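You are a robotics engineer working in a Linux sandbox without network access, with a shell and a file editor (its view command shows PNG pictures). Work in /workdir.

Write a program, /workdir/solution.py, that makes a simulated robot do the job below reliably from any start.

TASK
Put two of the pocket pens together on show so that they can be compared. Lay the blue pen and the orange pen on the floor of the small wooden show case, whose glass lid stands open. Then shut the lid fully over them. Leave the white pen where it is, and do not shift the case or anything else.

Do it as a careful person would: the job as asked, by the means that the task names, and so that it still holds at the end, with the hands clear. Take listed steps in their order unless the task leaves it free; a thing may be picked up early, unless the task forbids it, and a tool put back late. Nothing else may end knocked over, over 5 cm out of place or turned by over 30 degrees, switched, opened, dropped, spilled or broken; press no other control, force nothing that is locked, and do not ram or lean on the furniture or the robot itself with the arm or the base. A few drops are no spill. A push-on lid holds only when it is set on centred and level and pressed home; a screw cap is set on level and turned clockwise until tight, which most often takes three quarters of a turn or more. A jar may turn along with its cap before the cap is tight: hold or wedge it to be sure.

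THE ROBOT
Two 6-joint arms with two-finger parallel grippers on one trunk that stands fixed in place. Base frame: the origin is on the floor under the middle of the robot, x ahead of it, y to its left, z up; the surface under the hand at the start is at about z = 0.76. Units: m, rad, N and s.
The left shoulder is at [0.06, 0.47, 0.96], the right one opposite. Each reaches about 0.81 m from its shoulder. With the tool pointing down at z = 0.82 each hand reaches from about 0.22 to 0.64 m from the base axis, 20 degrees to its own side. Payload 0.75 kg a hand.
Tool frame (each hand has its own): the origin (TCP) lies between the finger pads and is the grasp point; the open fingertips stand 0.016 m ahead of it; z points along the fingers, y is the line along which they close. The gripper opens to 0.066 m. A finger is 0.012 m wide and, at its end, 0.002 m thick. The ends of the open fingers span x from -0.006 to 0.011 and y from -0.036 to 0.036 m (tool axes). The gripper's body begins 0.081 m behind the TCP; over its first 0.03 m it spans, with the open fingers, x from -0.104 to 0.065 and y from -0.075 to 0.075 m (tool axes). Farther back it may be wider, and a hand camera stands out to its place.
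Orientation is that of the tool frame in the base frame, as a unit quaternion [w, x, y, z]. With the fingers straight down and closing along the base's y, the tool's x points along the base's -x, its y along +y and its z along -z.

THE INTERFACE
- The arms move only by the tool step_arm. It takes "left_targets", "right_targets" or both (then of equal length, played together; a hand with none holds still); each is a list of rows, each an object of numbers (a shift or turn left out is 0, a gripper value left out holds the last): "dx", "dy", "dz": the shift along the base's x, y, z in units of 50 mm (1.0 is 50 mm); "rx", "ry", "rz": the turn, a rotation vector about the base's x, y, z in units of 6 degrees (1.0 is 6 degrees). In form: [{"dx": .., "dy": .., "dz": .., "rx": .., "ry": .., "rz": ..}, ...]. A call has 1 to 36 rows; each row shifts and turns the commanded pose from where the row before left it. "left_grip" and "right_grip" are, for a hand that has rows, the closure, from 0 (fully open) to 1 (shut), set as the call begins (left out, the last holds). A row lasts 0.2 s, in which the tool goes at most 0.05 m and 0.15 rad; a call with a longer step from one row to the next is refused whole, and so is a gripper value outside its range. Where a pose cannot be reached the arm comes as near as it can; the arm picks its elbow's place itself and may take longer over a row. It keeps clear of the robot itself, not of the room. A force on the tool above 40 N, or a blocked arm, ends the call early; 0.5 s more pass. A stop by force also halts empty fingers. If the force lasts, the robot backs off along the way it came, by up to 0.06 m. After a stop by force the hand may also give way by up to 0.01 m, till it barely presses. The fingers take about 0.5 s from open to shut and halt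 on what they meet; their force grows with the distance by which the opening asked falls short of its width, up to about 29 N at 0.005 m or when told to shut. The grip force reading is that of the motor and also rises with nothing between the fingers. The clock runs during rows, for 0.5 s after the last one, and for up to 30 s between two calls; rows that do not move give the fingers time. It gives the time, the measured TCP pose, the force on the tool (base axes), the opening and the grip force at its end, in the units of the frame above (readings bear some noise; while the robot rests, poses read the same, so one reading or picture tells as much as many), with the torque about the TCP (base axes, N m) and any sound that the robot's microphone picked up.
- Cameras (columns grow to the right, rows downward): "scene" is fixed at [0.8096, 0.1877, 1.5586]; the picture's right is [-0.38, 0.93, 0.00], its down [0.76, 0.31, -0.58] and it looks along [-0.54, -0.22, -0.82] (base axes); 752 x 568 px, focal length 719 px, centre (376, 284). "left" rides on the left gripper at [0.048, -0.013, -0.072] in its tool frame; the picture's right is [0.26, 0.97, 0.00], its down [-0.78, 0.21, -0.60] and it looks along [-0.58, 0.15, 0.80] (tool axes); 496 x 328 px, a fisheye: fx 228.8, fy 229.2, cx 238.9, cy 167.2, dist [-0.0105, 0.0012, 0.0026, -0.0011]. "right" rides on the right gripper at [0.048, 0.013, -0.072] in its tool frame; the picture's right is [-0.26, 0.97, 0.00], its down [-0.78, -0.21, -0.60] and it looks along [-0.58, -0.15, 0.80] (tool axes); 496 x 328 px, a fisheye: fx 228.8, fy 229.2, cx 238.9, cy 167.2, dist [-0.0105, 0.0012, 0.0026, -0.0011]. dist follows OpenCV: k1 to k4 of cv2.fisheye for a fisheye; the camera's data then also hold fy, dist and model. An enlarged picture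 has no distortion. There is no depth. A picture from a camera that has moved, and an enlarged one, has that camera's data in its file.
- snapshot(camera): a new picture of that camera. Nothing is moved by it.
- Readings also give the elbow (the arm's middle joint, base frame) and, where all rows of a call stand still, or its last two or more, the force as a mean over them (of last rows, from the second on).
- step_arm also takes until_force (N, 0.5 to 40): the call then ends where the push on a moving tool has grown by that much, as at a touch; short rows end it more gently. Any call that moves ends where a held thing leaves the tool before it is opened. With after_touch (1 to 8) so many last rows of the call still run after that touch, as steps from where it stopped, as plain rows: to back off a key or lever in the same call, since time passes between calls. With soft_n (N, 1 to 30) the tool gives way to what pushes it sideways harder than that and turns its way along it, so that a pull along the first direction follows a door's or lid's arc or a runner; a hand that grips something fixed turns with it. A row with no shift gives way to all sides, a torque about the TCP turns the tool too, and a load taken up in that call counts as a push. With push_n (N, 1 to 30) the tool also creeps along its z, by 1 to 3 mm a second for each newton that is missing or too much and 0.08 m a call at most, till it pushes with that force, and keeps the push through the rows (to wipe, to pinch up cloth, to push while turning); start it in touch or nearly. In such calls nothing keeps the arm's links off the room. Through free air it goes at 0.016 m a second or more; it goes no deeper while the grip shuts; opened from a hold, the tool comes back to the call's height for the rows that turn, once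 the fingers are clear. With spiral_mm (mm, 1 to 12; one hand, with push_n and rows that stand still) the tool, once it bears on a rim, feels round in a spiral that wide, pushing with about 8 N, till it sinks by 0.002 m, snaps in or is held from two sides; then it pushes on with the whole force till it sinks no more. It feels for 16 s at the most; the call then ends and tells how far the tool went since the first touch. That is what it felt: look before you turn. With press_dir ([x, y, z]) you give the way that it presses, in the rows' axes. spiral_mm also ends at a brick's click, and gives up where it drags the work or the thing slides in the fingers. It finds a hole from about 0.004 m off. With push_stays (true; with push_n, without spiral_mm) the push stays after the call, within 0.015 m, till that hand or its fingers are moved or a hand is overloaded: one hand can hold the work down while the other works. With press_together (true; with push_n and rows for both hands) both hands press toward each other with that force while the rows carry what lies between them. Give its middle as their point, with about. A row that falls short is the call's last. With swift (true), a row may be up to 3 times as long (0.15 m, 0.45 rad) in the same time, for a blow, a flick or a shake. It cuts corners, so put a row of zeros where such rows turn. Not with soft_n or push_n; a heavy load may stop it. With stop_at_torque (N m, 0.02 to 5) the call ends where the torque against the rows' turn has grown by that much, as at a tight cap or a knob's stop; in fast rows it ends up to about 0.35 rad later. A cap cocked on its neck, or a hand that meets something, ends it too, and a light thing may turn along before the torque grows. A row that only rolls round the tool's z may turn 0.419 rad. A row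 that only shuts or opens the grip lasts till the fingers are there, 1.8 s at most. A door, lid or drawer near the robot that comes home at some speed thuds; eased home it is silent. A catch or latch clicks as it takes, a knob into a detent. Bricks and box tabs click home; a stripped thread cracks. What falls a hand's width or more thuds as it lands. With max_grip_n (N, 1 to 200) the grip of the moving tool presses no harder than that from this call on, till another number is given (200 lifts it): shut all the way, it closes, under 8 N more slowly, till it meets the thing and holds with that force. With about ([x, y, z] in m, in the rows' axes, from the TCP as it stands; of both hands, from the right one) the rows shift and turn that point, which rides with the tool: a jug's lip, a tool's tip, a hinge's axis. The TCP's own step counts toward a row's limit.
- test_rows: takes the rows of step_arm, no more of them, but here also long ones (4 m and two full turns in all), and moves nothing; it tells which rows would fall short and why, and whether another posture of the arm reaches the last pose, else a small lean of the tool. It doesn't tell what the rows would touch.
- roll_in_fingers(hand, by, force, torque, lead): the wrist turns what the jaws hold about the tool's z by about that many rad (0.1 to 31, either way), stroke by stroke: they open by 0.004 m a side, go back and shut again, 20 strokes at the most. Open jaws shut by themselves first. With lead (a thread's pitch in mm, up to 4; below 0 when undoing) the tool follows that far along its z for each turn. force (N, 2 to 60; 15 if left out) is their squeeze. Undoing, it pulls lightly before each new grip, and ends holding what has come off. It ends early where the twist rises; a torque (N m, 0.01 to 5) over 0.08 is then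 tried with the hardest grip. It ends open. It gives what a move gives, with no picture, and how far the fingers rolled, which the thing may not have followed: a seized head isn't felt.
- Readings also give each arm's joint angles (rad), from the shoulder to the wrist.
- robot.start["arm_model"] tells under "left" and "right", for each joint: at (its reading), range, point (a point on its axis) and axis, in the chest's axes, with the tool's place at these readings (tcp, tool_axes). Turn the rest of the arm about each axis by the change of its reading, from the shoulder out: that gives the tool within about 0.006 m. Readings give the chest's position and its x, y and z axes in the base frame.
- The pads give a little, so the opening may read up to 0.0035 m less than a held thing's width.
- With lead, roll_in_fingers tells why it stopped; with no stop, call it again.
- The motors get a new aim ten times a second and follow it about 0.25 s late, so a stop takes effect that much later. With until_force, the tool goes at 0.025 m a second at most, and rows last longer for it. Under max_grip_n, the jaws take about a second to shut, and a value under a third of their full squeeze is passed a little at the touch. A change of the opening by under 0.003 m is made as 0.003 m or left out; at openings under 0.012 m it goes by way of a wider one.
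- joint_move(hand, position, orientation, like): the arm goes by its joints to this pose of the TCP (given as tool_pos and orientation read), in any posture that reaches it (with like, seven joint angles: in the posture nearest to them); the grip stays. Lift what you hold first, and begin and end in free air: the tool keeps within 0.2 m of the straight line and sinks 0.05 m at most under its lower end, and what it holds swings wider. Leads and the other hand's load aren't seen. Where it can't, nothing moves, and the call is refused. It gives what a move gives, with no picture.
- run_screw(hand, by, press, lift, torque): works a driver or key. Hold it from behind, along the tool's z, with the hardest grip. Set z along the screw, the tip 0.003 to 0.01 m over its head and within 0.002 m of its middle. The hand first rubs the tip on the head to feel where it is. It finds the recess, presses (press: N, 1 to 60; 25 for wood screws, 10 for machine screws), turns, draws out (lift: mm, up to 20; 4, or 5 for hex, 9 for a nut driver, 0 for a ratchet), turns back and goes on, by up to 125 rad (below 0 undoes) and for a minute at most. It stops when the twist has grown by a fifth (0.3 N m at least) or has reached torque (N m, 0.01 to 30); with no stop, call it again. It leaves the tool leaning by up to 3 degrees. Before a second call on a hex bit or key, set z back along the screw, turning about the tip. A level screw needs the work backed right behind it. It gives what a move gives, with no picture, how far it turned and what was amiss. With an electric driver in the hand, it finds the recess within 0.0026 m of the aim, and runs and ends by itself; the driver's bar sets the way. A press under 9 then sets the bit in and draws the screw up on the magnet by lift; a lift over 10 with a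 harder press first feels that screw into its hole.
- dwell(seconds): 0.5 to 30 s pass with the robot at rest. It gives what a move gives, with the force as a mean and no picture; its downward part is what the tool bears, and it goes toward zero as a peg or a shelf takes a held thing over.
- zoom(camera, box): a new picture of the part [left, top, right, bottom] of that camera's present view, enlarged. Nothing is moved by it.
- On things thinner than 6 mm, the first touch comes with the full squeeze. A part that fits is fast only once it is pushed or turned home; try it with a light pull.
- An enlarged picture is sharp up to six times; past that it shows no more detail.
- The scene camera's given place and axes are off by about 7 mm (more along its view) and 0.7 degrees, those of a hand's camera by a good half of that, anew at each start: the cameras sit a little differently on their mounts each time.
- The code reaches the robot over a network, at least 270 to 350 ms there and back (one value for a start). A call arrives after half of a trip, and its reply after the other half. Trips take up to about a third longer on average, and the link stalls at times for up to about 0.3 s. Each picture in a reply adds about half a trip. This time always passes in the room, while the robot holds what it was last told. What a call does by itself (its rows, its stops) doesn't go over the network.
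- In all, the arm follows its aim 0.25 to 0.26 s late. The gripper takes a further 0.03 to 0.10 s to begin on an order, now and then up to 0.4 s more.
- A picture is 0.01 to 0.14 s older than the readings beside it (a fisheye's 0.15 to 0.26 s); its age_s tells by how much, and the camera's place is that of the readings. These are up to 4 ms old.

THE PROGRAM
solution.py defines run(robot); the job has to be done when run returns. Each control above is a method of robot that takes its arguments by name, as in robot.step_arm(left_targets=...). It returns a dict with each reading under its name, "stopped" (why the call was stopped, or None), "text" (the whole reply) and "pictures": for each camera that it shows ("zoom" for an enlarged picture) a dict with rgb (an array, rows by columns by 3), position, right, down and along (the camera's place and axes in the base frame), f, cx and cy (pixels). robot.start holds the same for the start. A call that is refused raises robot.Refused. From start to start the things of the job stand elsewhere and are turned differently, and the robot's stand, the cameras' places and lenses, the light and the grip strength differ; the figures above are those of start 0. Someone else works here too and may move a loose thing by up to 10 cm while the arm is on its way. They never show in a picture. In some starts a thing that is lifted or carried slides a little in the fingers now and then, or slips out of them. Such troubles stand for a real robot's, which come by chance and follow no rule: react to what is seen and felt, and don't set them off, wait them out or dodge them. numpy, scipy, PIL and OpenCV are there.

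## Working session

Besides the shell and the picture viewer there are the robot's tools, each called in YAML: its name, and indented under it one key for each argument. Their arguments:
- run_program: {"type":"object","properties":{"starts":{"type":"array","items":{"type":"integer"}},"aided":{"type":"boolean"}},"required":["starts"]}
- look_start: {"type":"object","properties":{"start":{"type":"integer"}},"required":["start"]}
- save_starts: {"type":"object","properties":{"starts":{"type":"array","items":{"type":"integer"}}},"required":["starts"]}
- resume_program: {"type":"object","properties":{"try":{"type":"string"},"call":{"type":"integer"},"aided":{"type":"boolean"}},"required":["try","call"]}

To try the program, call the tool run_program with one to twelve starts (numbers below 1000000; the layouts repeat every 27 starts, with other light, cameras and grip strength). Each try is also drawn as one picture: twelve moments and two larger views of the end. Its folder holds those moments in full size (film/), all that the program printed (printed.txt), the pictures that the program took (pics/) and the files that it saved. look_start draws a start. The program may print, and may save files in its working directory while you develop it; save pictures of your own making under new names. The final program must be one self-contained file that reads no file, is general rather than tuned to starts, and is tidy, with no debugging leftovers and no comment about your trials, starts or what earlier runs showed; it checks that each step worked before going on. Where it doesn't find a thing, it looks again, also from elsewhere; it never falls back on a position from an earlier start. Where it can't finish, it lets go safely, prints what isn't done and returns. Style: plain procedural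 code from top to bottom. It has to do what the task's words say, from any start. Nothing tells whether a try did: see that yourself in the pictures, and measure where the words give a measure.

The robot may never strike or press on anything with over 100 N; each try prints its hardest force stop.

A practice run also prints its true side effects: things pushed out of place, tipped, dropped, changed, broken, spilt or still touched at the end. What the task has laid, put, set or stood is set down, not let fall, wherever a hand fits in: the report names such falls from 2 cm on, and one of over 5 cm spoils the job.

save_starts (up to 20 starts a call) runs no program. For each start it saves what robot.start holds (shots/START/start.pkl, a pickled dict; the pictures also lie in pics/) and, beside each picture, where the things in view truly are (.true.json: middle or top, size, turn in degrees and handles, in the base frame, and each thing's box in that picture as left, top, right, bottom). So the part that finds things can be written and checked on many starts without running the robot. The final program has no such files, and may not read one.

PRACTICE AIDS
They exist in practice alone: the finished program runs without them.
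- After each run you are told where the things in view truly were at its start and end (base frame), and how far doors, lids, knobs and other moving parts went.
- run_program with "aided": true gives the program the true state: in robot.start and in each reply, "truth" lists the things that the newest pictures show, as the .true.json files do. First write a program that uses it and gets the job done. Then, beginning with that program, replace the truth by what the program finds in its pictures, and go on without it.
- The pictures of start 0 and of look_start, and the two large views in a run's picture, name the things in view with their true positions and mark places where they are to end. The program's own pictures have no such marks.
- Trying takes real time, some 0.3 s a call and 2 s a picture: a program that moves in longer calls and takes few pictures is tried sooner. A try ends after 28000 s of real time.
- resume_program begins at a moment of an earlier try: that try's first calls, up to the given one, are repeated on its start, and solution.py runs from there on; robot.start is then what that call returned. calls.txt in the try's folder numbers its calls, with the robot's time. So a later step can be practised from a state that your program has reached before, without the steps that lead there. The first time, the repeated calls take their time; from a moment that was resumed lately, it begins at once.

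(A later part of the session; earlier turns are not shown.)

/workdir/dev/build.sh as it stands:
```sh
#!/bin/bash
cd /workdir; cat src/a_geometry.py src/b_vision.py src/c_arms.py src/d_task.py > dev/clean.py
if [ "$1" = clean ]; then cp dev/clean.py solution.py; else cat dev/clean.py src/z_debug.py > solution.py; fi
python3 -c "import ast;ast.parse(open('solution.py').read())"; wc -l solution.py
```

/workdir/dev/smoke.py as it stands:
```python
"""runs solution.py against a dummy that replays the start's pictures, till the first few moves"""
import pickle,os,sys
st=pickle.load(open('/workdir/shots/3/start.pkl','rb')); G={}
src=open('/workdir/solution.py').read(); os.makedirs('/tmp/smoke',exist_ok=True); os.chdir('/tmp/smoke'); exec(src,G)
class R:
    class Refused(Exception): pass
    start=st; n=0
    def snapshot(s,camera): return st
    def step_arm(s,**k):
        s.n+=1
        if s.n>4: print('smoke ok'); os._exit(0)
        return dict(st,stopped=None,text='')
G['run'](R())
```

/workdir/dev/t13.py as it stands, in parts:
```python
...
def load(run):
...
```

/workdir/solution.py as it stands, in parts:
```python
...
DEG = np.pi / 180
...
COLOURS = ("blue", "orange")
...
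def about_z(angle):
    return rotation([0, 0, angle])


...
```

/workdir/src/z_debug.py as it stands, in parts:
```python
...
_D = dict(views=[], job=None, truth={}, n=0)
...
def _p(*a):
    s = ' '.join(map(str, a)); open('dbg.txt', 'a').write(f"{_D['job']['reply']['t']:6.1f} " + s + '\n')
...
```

run_program:
  starts: [114,115,116,117,118,119,120,121,122,123]
  aided: false

```text
start 114: the program ran to its end; ended at 171 s after 91 calls; force stops 0; side effects: none; picture: runs/019_start114/film.png
truly, at the start (base frame, m): blue slider pen middle [0.39, 0.194, 0.765], turned -11.0 degrees; show case floor top [0.38, -0.009, 0.766], turned -90.0 degrees; orange slider pen middle [0.372, -0.2, 0.765], turned 65.0 degrees; show case lid middle [0.451, -0.009, 0.843], turned to 100.0 degrees (shut 0.0, open 100.0); orange pen thumb slider middle [0.377, -0.19, 0.772], slid to 0.0 (shut 0.0, open 0.008); show case middle [0.38, -0.009, 0.773], turned -90.0 degrees; blue pen thumb slider middle [0.4, 0.192, 0.772], slid to 0.0 (shut 0.0, open 0.008); white pen thumb slider middle [0.388, 0.231, 0.772], slid to 0.0 (shut 0.0, open 0.008); white slider pen middle [0.378, 0.231, 0.765], turned 0.0 degrees
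truly, at the end (base frame, m): blue slider pen middle [0.36, -0.007, 0.771], turned -91.0 degrees; show case floor top [0.38, -0.009, 0.766], turned -90.0 degrees; orange slider pen middle [0.4, -0.01, 0.771], turned 90.0 degrees; show case lid middle [0.379, -0.009, 0.79], turned to -0.0 degrees (shut 0.0, open 100.0); white pen thumb slider middle [0.388, 0.231, 0.772], slid to 0.0 (shut 0.0, open 0.008); white slider pen middle [0.378, 0.231, 0.765], turned 0.0 degrees; carabiner gate middle [0.556, -0.43, 0.767], turned to -0.0 degrees (shut 0.0, open 32.0); capsule cap middle [0.57, -0.497, 0.802], turned -90.0 degrees; steel carabiner middle [0.569, -0.429, 0.767], turned -82.0 degrees; pill capsule middle [0.57, -0.497, 0.782], turned -90.0 degrees; yellow fob light middle [0.567, -0.539, 0.768], turned -29.0 degrees; pocket scale middle [0.622, 0.348, 0.769], turned -93.0 degrees; felt tray middle [0.615, -0.482, 0.768], turned -90.0 degrees; blue pen thumb slider middle [0.36, -0.017, 0.778], slid to 0.0 (shut 0.0, open 0.008); orange pen thumb slider middle [0.4, 0.0, 0.778], slid to 0.0 (shut 0.0, open 0.008); show case middle [0.38, -0.009, 0.773], turned -90.0 degrees
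truly, parts that move: show case lid turns from 0 (shut) to 100 (open) degrees: 100 at the start, -0 to 100 on the way, -0 at the end; orange pen thumb slider slides from 0 (shut) to 8 (open) mm: 0 at the start, 0 to 0 on the way, 0 at the end; blue pen thumb slider slides from 0 (shut) to 8 (open) mm: 0 at the start, 0 to 0 on the way, 0 at the end; white pen thumb slider slides from 0 (shut) to 8 (open) mm: 0 at the start, 0 to 0 on the way, 0 at the end; carabiner gate turns from 0 (shut) to 32 (open) degrees: -0 at the start, -0 to -0 on the way, -0 at the end; tare key slides from 0 (shut) to 2 (open) mm: -0 at the start, -0 to -0 on the way, -0 at the end
Both pens lie in the case and its lid is shut.

start 115: the program ran to its end; ended at 170 s after 92 calls; force stops 0; side effects: none; picture: runs/019_start115/film.png
truly, at the start (base frame, m): blue slider pen middle [0.485, 0.169, 0.765], turned 156.0 degrees; show case floor top [0.48, -0.024, 0.766], turned -90.0 degrees; orange slider pen middle [0.512, -0.212, 0.765], turned 120.0 degrees; show case lid middle [0.551, -0.024, 0.843], turned to 100.0 degrees (shut 0.0, open 100.0); orange pen thumb slider middle [0.507, -0.203, 0.772], slid to 0.0 (shut 0.0, open 0.008); show case middle [0.48, -0.024, 0.773], turned -90.0 degrees; blue pen thumb slider middle [0.475, 0.173, 0.772], slid to 0.0 (shut 0.0, open 0.008); white slider pen middle [0.478, 0.216, 0.765], turned 0.0 degrees; white pen thumb slider middle [0.488, 0.216, 0.772], slid to 0.0 (shut 0.0, open 0.008)
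truly, at the end (base frame, m): blue slider pen middle [0.463, -0.029, 0.771], turned 91.0 degrees; show case floor top [0.479, -0.024, 0.766], turned -90.0 degrees; orange slider pen middle [0.504, -0.02, 0.771], turned 91.0 degrees; show case lid middle [0.478, -0.024, 0.79], turned to -0.0 degrees (shut 0.0, open 100.0); white slider pen middle [0.478, 0.216, 0.765], turned 0.0 degrees; white pen thumb slider middle [0.488, 0.216, 0.772], slid to 0.0 (shut 0.0, open 0.008); scale power key middle [0.68, 0.284, 0.777], slid to -0.0 (shut 0.0, open 0.002)
truly, parts that move: show case lid turns from 0 (shut) to 100 (open) degrees: 100 at the start, -0 to 100 on the way, -0 at the end; orange pen thumb slider slides from 0 (shut) to 8 (open) mm: 0 at the start, 0 to 0 on the way, 0 at the end; blue pen thumb slider slides from 0 (shut) to 8 (open) mm: 0 at the start, 0 to 0 on the way, 0 at the end; white pen thumb slider slides from 0 (shut) to 8 (open) mm: 0 at the start, 0 to 0 on the way, 0 at the end; scale power key slides from 0 (shut) to 2 (open) mm: -0 at the start, -0 to -0 on the way, -0 at the end; tare key slides from 0 (shut) to 2 (open) mm: -0 at the start, -0 to -0 on the way, -0 at the end; gauge zero key slides from 0 (shut) to 2 (open) mm: -0 at the start, -0 to -0 on the way, -0 at the end; gauge power key slides from 0 (shut) to 2 (open) mm: -0 at the start, -0 to -0 on the way, -0 at the end
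Both pens lie in the case and its lid is shut.

start 116: the program ran to its end; ended at 171 s after 97 calls; force stops 0; side effects: none; picture: runs/019_start116/film.png
truly, at the start (base frame, m): blue slider pen middle [0.272, 0.156, 0.765], turned 32.0 degrees; show case floor top [0.33, -0.03, 0.766], turned -90.0 degrees; orange slider pen middle [0.386, -0.181, 0.765], turned 27.0 degrees; show case lid middle [0.401, -0.03, 0.843], turned to 100.0 degrees (shut 0.0, open 100.0); orange pen thumb slider middle [0.395, -0.176, 0.772], slid to 0.0 (shut 0.0, open 0.008); blue pen thumb slider middle [0.281, 0.161, 0.772], slid to 0.0 (shut 0.0, open 0.008); white pen thumb slider middle [0.338, 0.21, 0.772], slid to 0.0 (shut 0.0, open 0.008); white slider pen middle [0.328, 0.21, 0.765], turned 0.0 degrees; show case middle [0.33, -0.03, 0.773], turned -90.0 degrees; tare key middle [0.526, 0.166, 0.777], slid to -0.0 (shut 0.0, open 0.002); scale power key middle [0.53, 0.234, 0.777], slid to -0.0 (shut 0.0, open 0.002); pocket scale middle [0.572, 0.198, 0.769], turned -93.0 degrees; striped linen tea towel middle [0.691, -0.2, 0.761], its own corners [[0.481, 0.105, 0.761], [0.484, -0.495, 0.761], [0.906, -0.499, 0.761], [0.904, 0.101, 0.762]], 100% lying open; check weight middle [0.595, 0.29, 0.772], turned -90.0 degrees; gauge zero key middle [0.747, 0.175, 0.908], slid to -0.0 (shut 0.0, open 0.002); gauge power key middle [0.747, 0.195, 0.908], slid to -0.0 (shut 0.0, open 0.002)
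truly, at the end (base frame, m): blue slider pen middle [0.318, -0.035, 0.771], turned 91.0 degrees; show case floor top [0.33, -0.03, 0.766], turned -90.0 degrees; orange slider pen middle [0.347, -0.032, 0.771], turned 90.0 degrees; show case lid middle [0.33, -0.03, 0.79], turned to -0.0 degrees (shut 0.0, open 100.0); white pen thumb slider middle [0.338, 0.21, 0.772], slid to 0.0 (shut 0.0, open 0.008); white slider pen middle [0.328, 0.21, 0.765], turned 0.0 degrees; tare key middle [0.526, 0.166, 0.777], slid to -0.0 (shut 0.0, open 0.002); steel carabiner middle [0.519, -0.579, 0.767], turned -82.0 degrees; pocket scale middle [0.572, 0.198, 0.769], turned -93.0 degrees; blue pen thumb slider middle [0.318, -0.025, 0.778], slid to 0.0 (shut 0.0, open 0.008); capsule cap middle [0.52, -0.647, 0.802], turned -90.0 degrees; show case middle [0.33, -0.03, 0.773], turned -90.0 degrees; orange pen thumb slider middle [0.347, -0.022, 0.778], slid to 0.0 (shut 0.0, open 0.008); pill capsule middle [0.52, -0.647, 0.782], turned -90.0 degrees
truly, parts that move: show case lid turns from 0 (shut) to 100 (open) degrees: 100 at the start, -0 to 100 on the way, -0 at the end; orange pen thumb slider slides from 0 (shut) to 8 (open) mm: 0 at the start, 0 to 0 on the way, 0 at the end; blue pen thumb slider slides from 0 (shut) to 8 (open) mm: 0 at the start, 0 to 0 on the way, 0 at the end; white pen thumb slider slides from 0 (shut) to 8 (open) mm: 0 at the start, 0 to 0 on the way, 0 at the end; tare key slides from 0 (shut) to 2 (open) mm: -0 at the start, -0 to -0 on the way, -0 at the end; scale power key slides from 0 (shut) to 2 (open) mm: -0 at the start, -0 to -0 on the way, -0 at the end; gauge zero key slides from 0 (shut) to 2 (open) mm: -0 at the start, -0 to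 -0 on the way, -0 at the end; gauge power key slides from 0 (shut) to 2 (open) mm: -0 at the start, -0 to -0 on the way, -0 at the end
Both pens lie in the case and its lid is shut.

start 117: the program ran to its end; ended at 186 s after 98 calls; force stops 0; side effects: none; picture: runs/019_start117/film.png
truly, at the start (base frame, m): blue slider pen middle [0.36, 0.206, 0.765], turned -68.0 degrees; show case floor top [0.38, 0.066, 0.766], turned -90.0 degrees; orange slider pen middle [0.353, -0.148, 0.765], turned 49.0 degrees; show case lid middle [0.451, 0.066, 0.843], turned to 100.0 degrees (shut 0.0, open 100.0); blue pen thumb slider middle [0.364, 0.196, 0.772], slid to 0.0 (shut 0.0, open 0.008); orange pen thumb slider middle [0.359, -0.14, 0.772], slid to 0.0 (shut 0.0, open 0.008); white pen thumb slider middle [0.388, 0.306, 0.772], slid to 0.0 (shut 0.0, open 0.008); white slider pen middle [0.378, 0.306, 0.765], turned 0.0 degrees; show case middle [0.38, 0.066, 0.773], turned -90.0 degrees; carabiner gate middle [0.556, -0.23, 0.767], turned to -0.0 degrees (shut 0.0, open 32.0); steel carabiner middle [0.569, -0.229, 0.767], turned -82.0 degrees; capsule cap middle [0.57, -0.297, 0.802], turned -90.0 degrees; pill capsule middle [0.57, -0.297, 0.782], turned -90.0 degrees; felt tray middle [0.615, -0.282, 0.768], turned -90.0 degrees; yellow fob light middle [0.567, -0.339, 0.768], turned -29.0 degrees
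truly, at the end (base frame, m): blue slider pen middle [0.359, 0.066, 0.771], turned -90.0 degrees; show case floor top [0.38, 0.066, 0.766], turned -90.0 degrees; orange slider pen middle [0.398, 0.073, 0.771], turned 92.0 degrees; show case lid middle [0.379, 0.066, 0.79], turned to -0.0 degrees (shut 0.0, open 100.0); white pen thumb slider middle [0.388, 0.306, 0.772], slid to 0.0 (shut 0.0, open 0.008); white slider pen middle [0.378, 0.306, 0.765], turned 0.0 degrees; capsule cap middle [0.57, -0.297, 0.802], turned -90.0 degrees; pill capsule middle [0.57, -0.297, 0.782], turned -90.0 degrees; yellow fob light middle [0.567, -0.339, 0.768], turned -29.0 degrees; carabiner gate middle [0.556, -0.23, 0.767], turned to -0.0 degrees (shut 0.0, open 32.0); orange pen thumb slider middle [0.397, 0.083, 0.778], slid to 0.0 (shut 0.0, open 0.008); steel carabiner middle [0.569, -0.229, 0.767], turned -82.0 degrees; blue pen thumb slider middle [0.359, 0.056, 0.778], slid to 0.0 (shut 0.0, open 0.008); show case middle [0.38, 0.066, 0.773], turned -90.0 degrees; test pad middle [0.612, -0.468, 0.764], turned -93.0 degrees; felt tray middle [0.615, -0.282, 0.768], turned -90.0 degrees
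truly, parts that move: show case lid turns from 0 (shut) to 100 (open) degrees: 100 at the start, -0 to 100 on the way, -0 at the end; blue pen thumb slider slides from 0 (shut) to 8 (open) mm: 0 at the start, 0 to 0 on the way, 0 at the end; orange pen thumb slider slides from 0 (shut) to 8 (open) mm: 0 at the start, 0 to 0 on the way, 0 at the end; white pen thumb slider slides from 0 (shut) to 8 (open) mm: 0 at the start, 0 to 0 on the way, 0 at the end; carabiner gate turns from 0 (shut) to 32 (open) degrees: -0 at the start, -0 to -0 on the way, -0 at the end; fob light button slides from 0 (shut) to 2 (open) mm: -0 at the start, -0 to -0 on the way, -0 at the end
Both pens lie in the case and its lid is shut.

start 118: the program ran to its end; ended at 166 s after 89 calls; force stops 0; side effects: none; picture: runs/019_start118/film.png
truly, at the start (base frame, m): blue slider pen middle [0.313, 0.161, 0.765], turned -10.0 degrees; show case floor top [0.38, 0.024, 0.766], turned -90.0 degrees; orange slider pen middle [0.473, -0.147, 0.765], turned -57.0 degrees; show case lid middle [0.451, 0.024, 0.843], turned to 100.0 degrees (shut 0.0, open 100.0); blue pen thumb slider middle [0.323, 0.16, 0.772], slid to 0.0 (shut 0.0, open 0.008); white pen thumb slider middle [0.388, 0.264, 0.772], slid to 0.0 (shut 0.0, open 0.008); white slider pen middle [0.378, 0.264, 0.765], turned 0.0 degrees; show case middle [0.38, 0.024, 0.773], turned -90.0 degrees; pocket scale middle [0.622, 0.248, 0.769], turned -93.0 degrees; orange pen thumb slider middle [0.479, -0.156, 0.772], slid to 0.0 (shut 0.0, open 0.008); check weight middle [0.645, 0.34, 0.772], turned -90.0 degrees; steel setting block middle [0.658, 0.415, 0.765], turned -78.0 degrees
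truly, at the end (base frame, m): blue slider pen middle [0.364, 0.027, 0.771], turned -90.0 degrees; show case floor top [0.38, 0.024, 0.766], turned -90.0 degrees; orange slider pen middle [0.395, 0.033, 0.771], turned -89.0 degrees; show case lid middle [0.379, 0.024, 0.79], turned to -0.0 degrees (shut 0.0, open 100.0); white pen thumb slider middle [0.388, 0.264, 0.772], slid to 0.0 (shut 0.0, open 0.008); white slider pen middle [0.378, 0.264, 0.765], turned 0.0 degrees; tare key middle [0.576, 0.216, 0.777], slid to -0.0 (shut 0.0, open 0.002); steel carabiner middle [0.569, -0.529, 0.767], turned -82.0 degrees; capsule cap middle [0.57, -0.597, 0.802], turned -90.0 degrees; pocket scale middle [0.622, 0.248, 0.769], turned -93.0 degrees; pill capsule middle [0.57, -0.597, 0.782], turned -90.0 degrees; blue pen thumb slider middle [0.364, 0.016, 0.778], slid to 0.0 (shut 0.0, open 0.008); orange pen thumb slider middle [0.39, 0.022, 0.775], slid to 0.0 (shut 0.0, open 0.008); show case middle [0.38, 0.024, 0.773], turned -90.0 degrees; felt tray middle [0.615, -0.582, 0.768], turned -90.0 degrees
truly, parts that move: show case lid turns from 0 (shut) to 100 (open) degrees: 100 at the start, -0 to 100 on the way, -0 at the end; blue pen thumb slider slides from 0 (shut) to 8 (open) mm: 0 at the start, 0 to 0 on the way, 0 at the end; white pen thumb slider slides from 0 (shut) to 8 (open) mm: 0 at the start, 0 to 0 on the way, 0 at the end; orange pen thumb slider slides from 0 (shut) to 8 (open) mm: 0 at the start, 0 to 0 on the way, 0 at the end; tare key slides from 0 (shut) to 2 (open) mm: -0 at the start, -0 to -0 on the way, -0 at the end; caliper slider slides from 0 (shut) to 150 (open) mm: -0 at the start, -0 to -0 on the way, -0 at the end; lifting lever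 turns from 0 (shut) to 38 (open) degrees: -0 at the start, -0 to -0 on the way, -0 at the end
Both pens lie in the case and its lid is shut.

start 119: the program ran to its end; ended at 184 s after 102 calls; force stops 0; side effects: none; picture: runs/019_start119/film.png
truly, at the start (base frame, m): blue slider pen middle [0.483, 0.212, 0.765], turned 79.0 degrees; show case floor top [0.43, 0.066, 0.766], turned -90.0 degrees; orange slider pen middle [0.406, -0.14, 0.765], turned -101.0 degrees; show case lid middle [0.501, 0.066, 0.843], turned to 100.0 degrees (shut 0.0, open 100.0); white pen thumb slider middle [0.438, 0.306, 0.772], slid to 0.0 (shut 0.0, open 0.008); white slider pen middle [0.428, 0.306, 0.765], turned 0.0 degrees; blue pen thumb slider middle [0.485, 0.222, 0.772], slid to 0.0 (shut 0.0, open 0.008); show case middle [0.43, 0.066, 0.773], turned -90.0 degrees; orange pen thumb slider middle [0.404, -0.15, 0.772], slid to 0.0 (shut 0.0, open 0.008); tare key middle [0.626, 0.366, 0.777], slid to -0.0 (shut 0.0, open 0.002); scale power key middle [0.63, 0.434, 0.777], slid to -0.0 (shut 0.0, open 0.002); pocket scale middle [0.672, 0.398, 0.769], turned -93.0 degrees
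truly, at the end (base frame, m): blue slider pen middle [0.413, 0.063, 0.771], turned 90.0 degrees; show case floor top [0.43, 0.066, 0.766], turned -90.0 degrees; orange slider pen middle [0.456, 0.074, 0.771], turned -90.0 degrees; show case lid middle [0.429, 0.066, 0.79], turned to -0.0 degrees (shut 0.0, open 100.0); white pen thumb slider middle [0.438, 0.306, 0.772], slid to 0.0 (shut 0.0, open 0.008); white slider pen middle [0.428, 0.306, 0.765], turned 0.0 degrees; capsule cap middle [0.62, -0.447, 0.802], turned -90.0 degrees; blue pen thumb slider middle [0.413, 0.073, 0.778], slid to 0.0 (shut 0.0, open 0.008); pill capsule middle [0.62, -0.447, 0.782], turned -90.0 degrees; tare key middle [0.626, 0.366, 0.777], slid to -0.0 (shut 0.0, open 0.002); steel carabiner middle [0.619, -0.379, 0.767], turned -82.0 degrees; show case middle [0.43, 0.066, 0.773], turned -90.0 degrees; orange pen thumb slider middle [0.456, 0.064, 0.778], slid to 0.0 (shut 0.0, open 0.008); scale power key middle [0.63, 0.434, 0.777], slid to -0.0 (shut 0.0, open 0.002); yellow fob light middle [0.617, -0.489, 0.768], turned -29.0 degrees; felt tray middle [0.665, -0.432, 0.768], turned -90.0 degrees
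truly, parts that move: show case lid turns from 0 (shut) to 100 (open) degrees: 100 at the start, -0 to 100 on the way, -0 at the end; white pen thumb slider slides from 0 (shut) to 8 (open) mm: 0 at the start, 0 to 0 on the way, 0 at the end; blue pen thumb slider slides from 0 (shut) to 8 (open) mm: 0 at the start, 0 to 0 on the way, 0 at the end; orange pen thumb slider slides from 0 (shut) to 8 (open) mm: 0 at the start, 0 to 0 on the way, 0 at the end; tare key slides from 0 (shut) to 2 (open) mm: -0 at the start, -0 to -0 on the way, -0 at the end; scale power key slides from 0 (shut) to 2 (open) mm: -0 at the start, -0 to -0 on the way, -0 at the end
Both pens lie in the case and its lid is shut.

start 120: the program ran to its end; ended at 175 s after 94 calls; force stops 0; side effects: none; picture: runs/019_start120/film.png
truly, at the start (base frame, m): blue slider pen middle [0.482, 0.216, 0.765], turned -129.0 degrees; show case floor top [0.445, 0.05, 0.766], turned -90.0 degrees; orange slider pen middle [0.358, -0.158, 0.765], turned -54.0 degrees; show case lid middle [0.516, 0.05, 0.843], turned to 100.0 degrees (shut 0.0, open 100.0); orange pen thumb slider middle [0.364, -0.167, 0.772], slid to 0.0 (shut 0.0, open 0.008); show case middle [0.445, 0.05, 0.773], turned -90.0 degrees; blue pen thumb slider middle [0.476, 0.208, 0.772], slid to 0.0 (shut 0.0, open 0.008); white pen thumb slider middle [0.453, 0.29, 0.772], slid to 0.0 (shut 0.0, open 0.008); white slider pen middle [0.443, 0.29, 0.765], turned 0.0 degrees
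truly, at the end (base frame, m): blue slider pen middle [0.428, 0.048, 0.771], turned -90.0 degrees; show case floor top [0.445, 0.05, 0.766], turned -90.0 degrees; orange slider pen middle [0.47, 0.061, 0.771], turned -89.0 degrees; show case lid middle [0.444, 0.05, 0.79], turned to -0.0 degrees (shut 0.0, open 100.0); white slider pen middle [0.443, 0.29, 0.765], turned 0.0 degrees; white pen thumb slider middle [0.453, 0.29, 0.772], slid to 0.0 (shut 0.0, open 0.008); capsule cap middle [0.57, -0.397, 0.802], turned -90.0 degrees; pill capsule middle [0.57, -0.397, 0.782], turned -90.0 degrees; steel carabiner middle [0.569, -0.329, 0.767], turned -82.0 degrees; yellow fob light middle [0.567, -0.439, 0.768], turned -29.0 degrees; felt tray middle [0.615, -0.382, 0.768], turned -90.0 degrees; brass whistle middle [0.64, -0.449, 0.769], turned -6.0 degrees; blue pen thumb slider middle [0.428, 0.037, 0.778], slid to 0.0 (shut 0.0, open 0.008); show case middle [0.445, 0.05, 0.773], turned -90.0 degrees; orange pen thumb slider middle [0.471, 0.051, 0.778], slid to 0.0 (shut 0.0, open 0.008); test pad middle [0.612, -0.568, 0.764], turned -93.0 degrees
truly, parts that move: show case lid turns from 0 (shut) to 100 (open) degrees: 100 at the start, -0 to 100 on the way, -0 at the end; orange pen thumb slider slides from 0 (shut) to 8 (open) mm: 0 at the start, 0 to 0 on the way, 0 at the end; blue pen thumb slider slides from 0 (shut) to 8 (open) mm: 0 at the start, 0 to 0 on the way, 0 at the end; white pen thumb slider slides from 0 (shut) to 8 (open) mm: 0 at the start, 0 to 0 on the way, 0 at the end; tare key slides from 0 (shut) to 2 (open) mm: -0 at the start, -0 to -0 on the way, -0 at the end; scale power key slides from 0 (shut) to 2 (open) mm: -0 at the start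, -0 to -0 on the way, -0 at the end
Both pens lie in the case and its lid is shut.

start 121: the program ran to its end; ended at 168 s after 95 calls; force stops 0; side effects: none; picture: runs/019_start121/film.png
truly, at the start (base frame, m): blue slider pen middle [0.512, 0.129, 0.765], turned -44.0 degrees; orange slider pen middle [0.42, -0.185, 0.765], turned -125.0 degrees; show case lid middle [0.551, -0.048, 0.843], turned to 100.0 degrees (shut 0.0, open 100.0); white slider pen middle [0.478, 0.192, 0.765], turned 0.0 degrees; white pen thumb slider middle [0.488, 0.192, 0.772], slid to 0.0 (shut 0.0, open 0.008); orange pen thumb slider middle [0.414, -0.194, 0.772], slid to 0.0 (shut 0.0, open 0.008); blue pen thumb slider middle [0.519, 0.122, 0.772], slid to 0.0 (shut 0.0, open 0.008); show case middle [0.48, -0.048, 0.773], turned -90.0 degrees; tare key middle [0.676, 0.216, 0.777], slid to -0.0 (shut 0.0, open 0.002)
truly, at the end (base frame, m): blue slider pen middle [0.464, -0.056, 0.771], turned -90.0 degrees; show case floor top [0.479, -0.048, 0.766], turned -90.0 degrees; orange slider pen middle [0.504, -0.045, 0.771], turned -90.0 degrees; show case lid middle [0.478, -0.048, 0.79], turned to -0.0 degrees (shut 0.0, open 100.0); white slider pen middle [0.478, 0.192, 0.765], turned 0.0 degrees; white pen thumb slider middle [0.488, 0.192, 0.772], slid to 0.0 (shut 0.0, open 0.008); blue pen thumb slider middle [0.464, -0.067, 0.778], slid to 0.0 (shut 0.0, open 0.008); orange pen thumb slider middle [0.504, -0.056, 0.778], slid to 0.0 (shut 0.0, open 0.008); show case middle [0.479, -0.048, 0.773], turned -90.0 degrees
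truly, parts that move: show case lid turns from 0 (shut) to 100 (open) degrees: 100 at the start, -0 to 100 on the way, -0 at the end; white pen thumb slider slides from 0 (shut) to 8 (open) mm: 0 at the start, 0 to 0 on the way, 0 at the end; orange pen thumb slider slides from 0 (shut) to 8 (open) mm: 0 at the start, 0 to 0 on the way, 0 at the end; blue pen thumb slider slides from 0 (shut) to 8 (open) mm: 0 at the start, 0 to 0 on the way, 0 at the end; tare key slides from 0 (shut) to 2 (open) mm: -0 at the start, -0 to -0 on the way, -0 at the end; scale power key slides from 0 (shut) to 2 (open) mm: -0 at the start, -0 to -0 on the way, -0 at the end; gauge plunger slides from 0 (shut) to 30 (open) mm: -0 at the start, -0 to -0 on the way, -0 at the end; lifting lever turns from 0 (shut) to 38 (open) degrees: -0 at the start, -0 to -0 on the way, -0 at the end
Both pens lie in the case and its lid is shut.

start 122: the program ran to its end; ended at 167 s after 90 calls; force stops 0; side effects: none; picture: runs/019_start122/film.png
truly, at the start (base frame, m): blue slider pen middle [0.33, 0.184, 0.765], turned 160.0 degrees; show case floor top [0.434, 0.05, 0.766], turned -90.0 degrees; orange slider pen middle [0.314, -0.095, 0.765], turned -5.0 degrees; show case lid middle [0.505, 0.05, 0.843], turned to 100.0 degrees (shut 0.0, open 100.0); orange pen thumb slider middle [0.324, -0.096, 0.772], slid to 0.0 (shut 0.0, open 0.008); blue pen thumb slider middle [0.32, 0.188, 0.772], slid to 0.0 (shut 0.0, open 0.008); show case middle [0.434, 0.05, 0.773], turned -90.0 degrees; white pen thumb slider middle [0.442, 0.29, 0.772], slid to 0.0 (shut 0.0, open 0.008); white slider pen middle [0.432, 0.29, 0.765], turned 0.0 degrees; capsule cap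 middle [0.57, -0.397, 0.802], turned -90.0 degrees; pill capsule middle [0.57, -0.397, 0.782], turned -90.0 degrees
truly, at the end (base frame, m): blue slider pen middle [0.416, 0.05, 0.771], turned 90.0 degrees; show case floor top [0.434, 0.05, 0.766], turned -90.0 degrees; orange slider pen middle [0.464, 0.054, 0.771], turned 91.0 degrees; show case lid middle [0.433, 0.05, 0.79], turned to -0.0 degrees (shut 0.0, open 100.0); white pen thumb slider middle [0.442, 0.29, 0.772], slid to 0.0 (shut 0.0, open 0.008); white slider pen middle [0.432, 0.29, 0.765], turned 0.0 degrees; capsule cap middle [0.57, -0.397, 0.802], turned -90.0 degrees; pill capsule middle [0.57, -0.397, 0.782], turned -90.0 degrees; steel carabiner middle [0.569, -0.329, 0.767], turned -82.0 degrees; yellow fob light middle [0.567, -0.439, 0.768], turned -29.0 degrees; felt tray middle [0.615, -0.382, 0.768], turned -90.0 degrees; blue pen thumb slider middle [0.416, 0.06, 0.778], slid to 0.0 (shut 0.0, open 0.008); brass whistle middle [0.64, -0.449, 0.769], turned -6.0 degrees; orange pen thumb slider middle [0.463, 0.064, 0.778], slid to 0.0 (shut 0.0, open 0.008); show case middle [0.434, 0.05, 0.773], turned -90.0 degrees; test pad middle [0.612, -0.568, 0.764], turned -93.0 degrees
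truly, parts that move: show case lid turns from 0 (shut) to 100 (open) degrees: 100 at the start, -0 to 100 on the way, -0 at the end; orange pen thumb slider slides from 0 (shut) to 8 (open) mm: 0 at the start, 0 to 0 on the way, 0 at the end; blue pen thumb slider slides from 0 (shut) to 8 (open) mm: 0 at the start, 0 to 0 on the way, 0 at the end; white pen thumb slider slides from 0 (shut) to 8 (open) mm: 0 at the start, 0 to 0 on the way, 0 at the end; tare key slides from 0 (shut) to 2 (open) mm: -0 at the start, -0 to -0 on the way, -0 at the end; scale power key slides from 0 (shut) to 2 (open) mm: -0 at the start, -0 to -0 on the way, -0 at the end
Both pens lie in the case and its lid is shut.

start 123: the program ran to its end; ended at 167 s after 91 calls; force stops 0; side effects: none; picture: runs/019_start123/film.png
truly, at the start (base frame, m): blue slider pen middle [0.312, 0.1, 0.765], turned -173.0 degrees; show case floor top [0.38, -0.069, 0.766], turned -90.0 degrees; orange slider pen middle [0.426, -0.246, 0.765], turned -121.0 degrees; show case lid middle [0.451, -0.069, 0.843], turned to 100.0 degrees (shut 0.0, open 100.0); blue pen thumb slider middle [0.302, 0.099, 0.772], slid to 0.0 (shut 0.0, open 0.008); white pen thumb slider middle [0.388, 0.171, 0.772], slid to 0.0 (shut 0.0, open 0.008); white slider pen middle [0.378, 0.171, 0.765], turned 0.0 degrees; show case middle [0.38, -0.069, 0.773], turned -90.0 degrees; orange pen thumb slider middle [0.421, -0.255, 0.772], slid to 0.0 (shut 0.0, open 0.008); tare key middle [0.576, 0.116, 0.777], slid to -0.0 (shut 0.0, open 0.002); scale power key middle [0.58, 0.184, 0.777], slid to -0.0 (shut 0.0, open 0.002); pocket scale middle [0.622, 0.148, 0.769], turned -93.0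 degrees; check weight middle [0.645, 0.24, 0.772], turned -90.0 degrees
truly, at the end (base frame, m): blue slider pen middle [0.36, -0.067, 0.771], turned -89.0 degrees; show case floor top [0.38, -0.069, 0.766], turned -90.0 degrees; orange slider pen middle [0.403, -0.061, 0.771], turned -90.0 degrees; show case lid middle [0.379, -0.069, 0.79], turned to -0.0 degrees (shut 0.0, open 100.0); white pen thumb slider middle [0.388, 0.171, 0.772], slid to 0.0 (shut 0.0, open 0.008); white slider pen middle [0.378, 0.171, 0.765], turned 0.0 degrees; digital caliper middle [0.582, 0.391, 0.763], turned -88.0 degrees; caliper slider middle [0.589, 0.465, 0.767], slid to -0.0 (shut 0.0, open 0.15); scale power key middle [0.58, 0.184, 0.777], slid to -0.0 (shut 0.0, open 0.002); blue pen thumb slider middle [0.36, -0.077, 0.778], slid to 0.0 (shut 0.0, open 0.008); orange pen thumb slider middle [0.403, -0.072, 0.778], slid to 0.0 (shut 0.0, open 0.008); show case middle [0.38, -0.069, 0.773], turned -90.0 degrees; tare key middle [0.576, 0.116, 0.777], slid to -0.0 (shut 0.0, open 0.002); steel setting block middle [0.658, 0.315, 0.765], turned -78.0 degrees; check weight middle [0.645, 0.24, 0.772], turned -90.0 degrees; brass token middle [0.672, 0.395, 0.762], turned -90.0 degrees
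truly, parts that move: show case lid turns from 0 (shut) to 100 (open) degrees: 100 at the start, -0 to 100 on the way, -0 at the end; blue pen thumb slider slides from 0 (shut) to 8 (open) mm: 0 at the start, 0 to 0 on the way, 0 at the end; white pen thumb slider slides from 0 (shut) to 8 (open) mm: 0 at the start, 0 to 0 on the way, 0 at the end; orange pen thumb slider slides from 0 (shut) to 8 (open) mm: 0 at the start, 0 to 0 on the way, 0 at the end; tare key slides from 0 (shut) to 2 (open) mm: -0 at the start, -0 to -0 on the way, -0 at the end; scale power key slides from 0 (shut) to 2 (open) mm: -0 at the start, -0 to -0 on the way, -0 at the end; caliper slider slides from 0 (shut) to 150 (open) mm: -0 at the start, -0 to -0 on the way, -0 at the end; lifting lever turns from 0 (shut) to 38 (open) degrees: -0 at the start, -0 to -0 on the way, -0 at the end
Both pens lie in the case and its lid is shut.
```

```bash
cd /workdir && head -30 runs/019_start119/calls.txt | cut -c1-220; ls runs/019_start119/pics | head -60; cat dev/mkdrop.py
```

```text
1 0.2 s snapshot
2 8.3 s step_arm
3 8.6 s snapshot
4 13.8 s step_arm
5 14.1 s snapshot
6 18.1 s step_arm
7 18.4 s snapshot
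8 21.0 s step_arm
9 21.4 s snapshot
10 24.0 s step_arm
11 24.3 s snapshot
12 27.0 s step_arm
13 27.3 s snapshot
14 29.6 s step_arm
15 31.4 s step_arm
16 31.8 s snapshot
17 33.7 s step_arm
18 35.1 s step_arm
19 36.3 s step_arm
20 37.5 s step_arm
21 38.7 s step_arm
22 39.8 s step_arm
23 41.2 s step_arm
24 43.3 s step_arm
25 43.6 s snapshot
26 45.1 s snapshot
27 50.2 s step_arm
28 51.4 s step_arm
29 51.7 s snapshot
30 53.1 s snapshot
000_left.json
000_left.png
000_right.json
000_right.png
000_scene.json
000_scene.png
001_scene.json
001_scene.png
004_scene.json
004_scene.png
007_left.json
007_left.png
009_left.json
009_left.png
012_left.json
012_left.png
014_left.json
014_left.png
017_left.json
017_left.png
020_left.json
020_left.png
031_scene.json
031_scene.png
032_left.json
032_left.png
036_scene.json
036_scene.png
037_left.json
037_left.png
050_scene.json
050_scene.png
053_left.json
053_left.png
056_scene.json
056_scene.png
059_right.json
059_right.png
062_right.json
062_right.png
067_right.json
067_right.png
077_scene.json
077_scene.png
078_right.json
078_right.png
082_scene.json
082_scene.png
083_right.json
083_right.png
098_scene.json
098_scene.png
101_right.json
101_right.png
104_scene.json
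104_scene.png
106_left.json
106_left.png
111_scene.json
111_scene.png
"""dev only: solution.py = debug build + a staged drop, to exercise the recovery"""
import pickle,sys
S={}
for a in sys.argv[1:]:
    s,col,x,y,h=a.split(','); st=pickle.load(open(f'shots/{s}/start.pkl','rb'))
    S[str(st['left_tool_pos'])]=(col,float(x)/1000,float(y)/1000,float(h))
open('solution.py','a').write(f'''
_S={S!r}
_lay=lay_in_case
def lay_in_case(job, hand, colour):
    sc=_S.get(str(job['robot'].start['left_tool_pos']))
    if not sc or sc[0]!=colour or _D.get('dropped'): return _lay(job, hand, colour)
    _D['dropped']=True; hold=job[hand]['hold']
    settle(job, hand, [raised(hold['pose'], CARRY_HEIGHT)], 0.05, 0.003)
    spot=case_pose(job, hand, [sc[1], SIDE[hand]*sc[2], 0], hold['pose'][4], 0); spot[3]+=SIDE[hand]*sc[3]*DEG
    travel(job, hand, raised(on_support(spot, hold['offset']), CARRY_HEIGHT), load_points(hold), 0.08, 0.003)
    set_opening(job, hand, 0.02); move(job, hand, [raised(present_pose(job, hand), 0.02)]); set_opening(job, hand, 0)
    raise RuntimeError('staged drop')
''')
```

```bash
cd /workdir && cat > dev/moved.py <<'E'
import sys,glob,json,numpy as np,os,pickle
for d in sorted(sum((glob.glob(f'runs/{r}_start*') for r in sys.argv[1:]),[])):
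    s=int(d.split('start')[1]); T={}
    for f in glob.glob(f'shots/{s%27}/**/*.true.json',recursive=True):
        j=json.load(open(f))
        for t in (j if isinstance(j,list) else j.get('things',j.get('truth'))): T[t['name']]=t
    out=[]
    for hand,col in (('left','blue'),('right','orange')):
        P=[]
        for f in sorted(glob.glob(f'{d}/pics/*_{hand}.json')):
            j=json.load(open(f)); R=np.c_[j['right'],j['down'],j['along']]; sg=1 if hand=='left' else -1
            M=np.c_[[.26*sg,.97,0],[-.78,.21*sg,-.6],[-.58,.15*sg,.8]]
            A=R@M.T; P.append(np.array(j['position'])-A@[.048,-.013*sg,-.072])
        P=np.array(P); low=P[P[:,2]<0.815]
        t=T.get(col+' slider pen')
        out.append((col, None if t is None or not len(low) else round(np.linalg.norm(low[0,:2]-t['centre'][:2])*1000)))
    print(d,out)
E
python3 dev/moved.py 018 019
```

```text
runs/018_start108 [('blue', 20), ('orange', 15)]
runs/018_start109 [('blue', 6), ('orange', 10)]
runs/018_start110 [('blue', 9), ('orange', 8)]
runs/018_start111 [('blue', 12), ('orange', 10)]
runs/018_start112 [('blue', 11), ('orange', 24)]
runs/018_start113 [('blue', 11), ('orange', 10)]
runs/019_start114 [('blue', 6), ('orange', 17)]
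runs/019_start115 [('blue', 22), ('orange', 12)]
runs/019_start116 [('blue', 10), ('orange', 11)]
runs/019_start117 [('blue', 8), ('orange', 10)]
runs/019_start118 [('blue', 6), ('orange', 12)]
runs/019_start119 [('blue', 7), ('orange', 2)]
runs/019_start120 [('blue', 6), ('orange', 16)]
runs/019_start121 [('blue', 18), ('orange', 16)]
runs/019_start122 [('blue', 6), ('orange', 5)]
runs/019_start123 [('blue', 15), ('orange', 12)]
```

```bash
cd /workdir && cp solution.py /tmp/clean_v1.py && cp -r src /tmp/src_c6 && cat > dev/mkmove.py <<'E'
"""dev only: solution.py = debug build + a staged wrong belief (as if the thing had been moved)"""
import pickle,sys
S={}
for a in sys.argv[1:]:
    s,kind,x,y,h=a.split(','); st=pickle.load(open(f'shots/{s}/start.pkl','rb'))
    S[str(st['left_tool_pos'])]=(kind,float(x)/1000,float(y)/1000,float(h))
open('solution.py','a').write(f'''
_S={S!r}
def _due(job, kind, key):
    sc=_S.get(str(job['robot'].start['left_tool_pos']))
    if not sc or sc[0]!=kind or key in _D.setdefault('moved', set()): return None
    _D['moved'].add(key); _p('STAGED', kind, key); return sc
def _shift_pen(job, colour, sc):
    pen=job['pens'][colour]; sg=1 if colour=='blue' else -1
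    job['pens'][colour]=dict(pen, centre=pen['centre']+[sc[1], sg*sc[2], 0], heading=pen['heading']+sc[3]*DEG)
def _shift_case(job, sc):
    job['case']=dict(job['case'], origin=job['case']['origin']+[sc[1], sc[2], 0], axes=about_z(sc[3]*DEG)@job['case']['axes'])
_pick, _look, _lay, _shut = pick_up, look_for_pen, lay_in_case, shut_lid
def pick_up(job, hand, colour):
    sc=_due(job, 'far', colour)
    if sc: _shift_pen(job, colour, sc)
    _pick(job, hand, colour)
def look_for_pen(job, hand, colour, half):
    r=_look(job, hand, colour, half)
    return r
_open=set_opening
def set_opening(job, hand, opening):
    _open(job, hand, opening)
_grip_pose=grip_pose
def grip_pose(job, pen, *way):
    import inspect
    if inspect.stack()[1].function=='pick_up' and job['reply'][job['hand']+'_opening']<0.04:
        colour=[c for c in COLOURS if job['pens'].get(c) is pen][0]
        sc=_due(job, 'near', colour)
        if sc: _shift_pen(job, colour, sc); pen=job['pens'][colour]
    return _grip_pose(job, pen, *way)
def lay_in_case(job, hand, colour):
    sc=_due(job, 'case', 0)
    if sc: _shift_case(job, sc)
    _lay(job, hand, colour)
def shut_lid(job, hand):
    sc=_due(job, 'lid', 0)
    if sc: _shift_case(job, sc)
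    _shut(job, hand)
''')
E
dev/build.sh && python3 dev/mkmove.py 1,far,70,70,50 6,far,-60,80,-70 9,near,50,60,40 10,case,0,-80,0 0,case,0,-70,0 12,lid,0,70,0 && python3 -u dev/smoke.py 2>&1 | tail -3
```

```text
1235 solution.py
smoke ok
```

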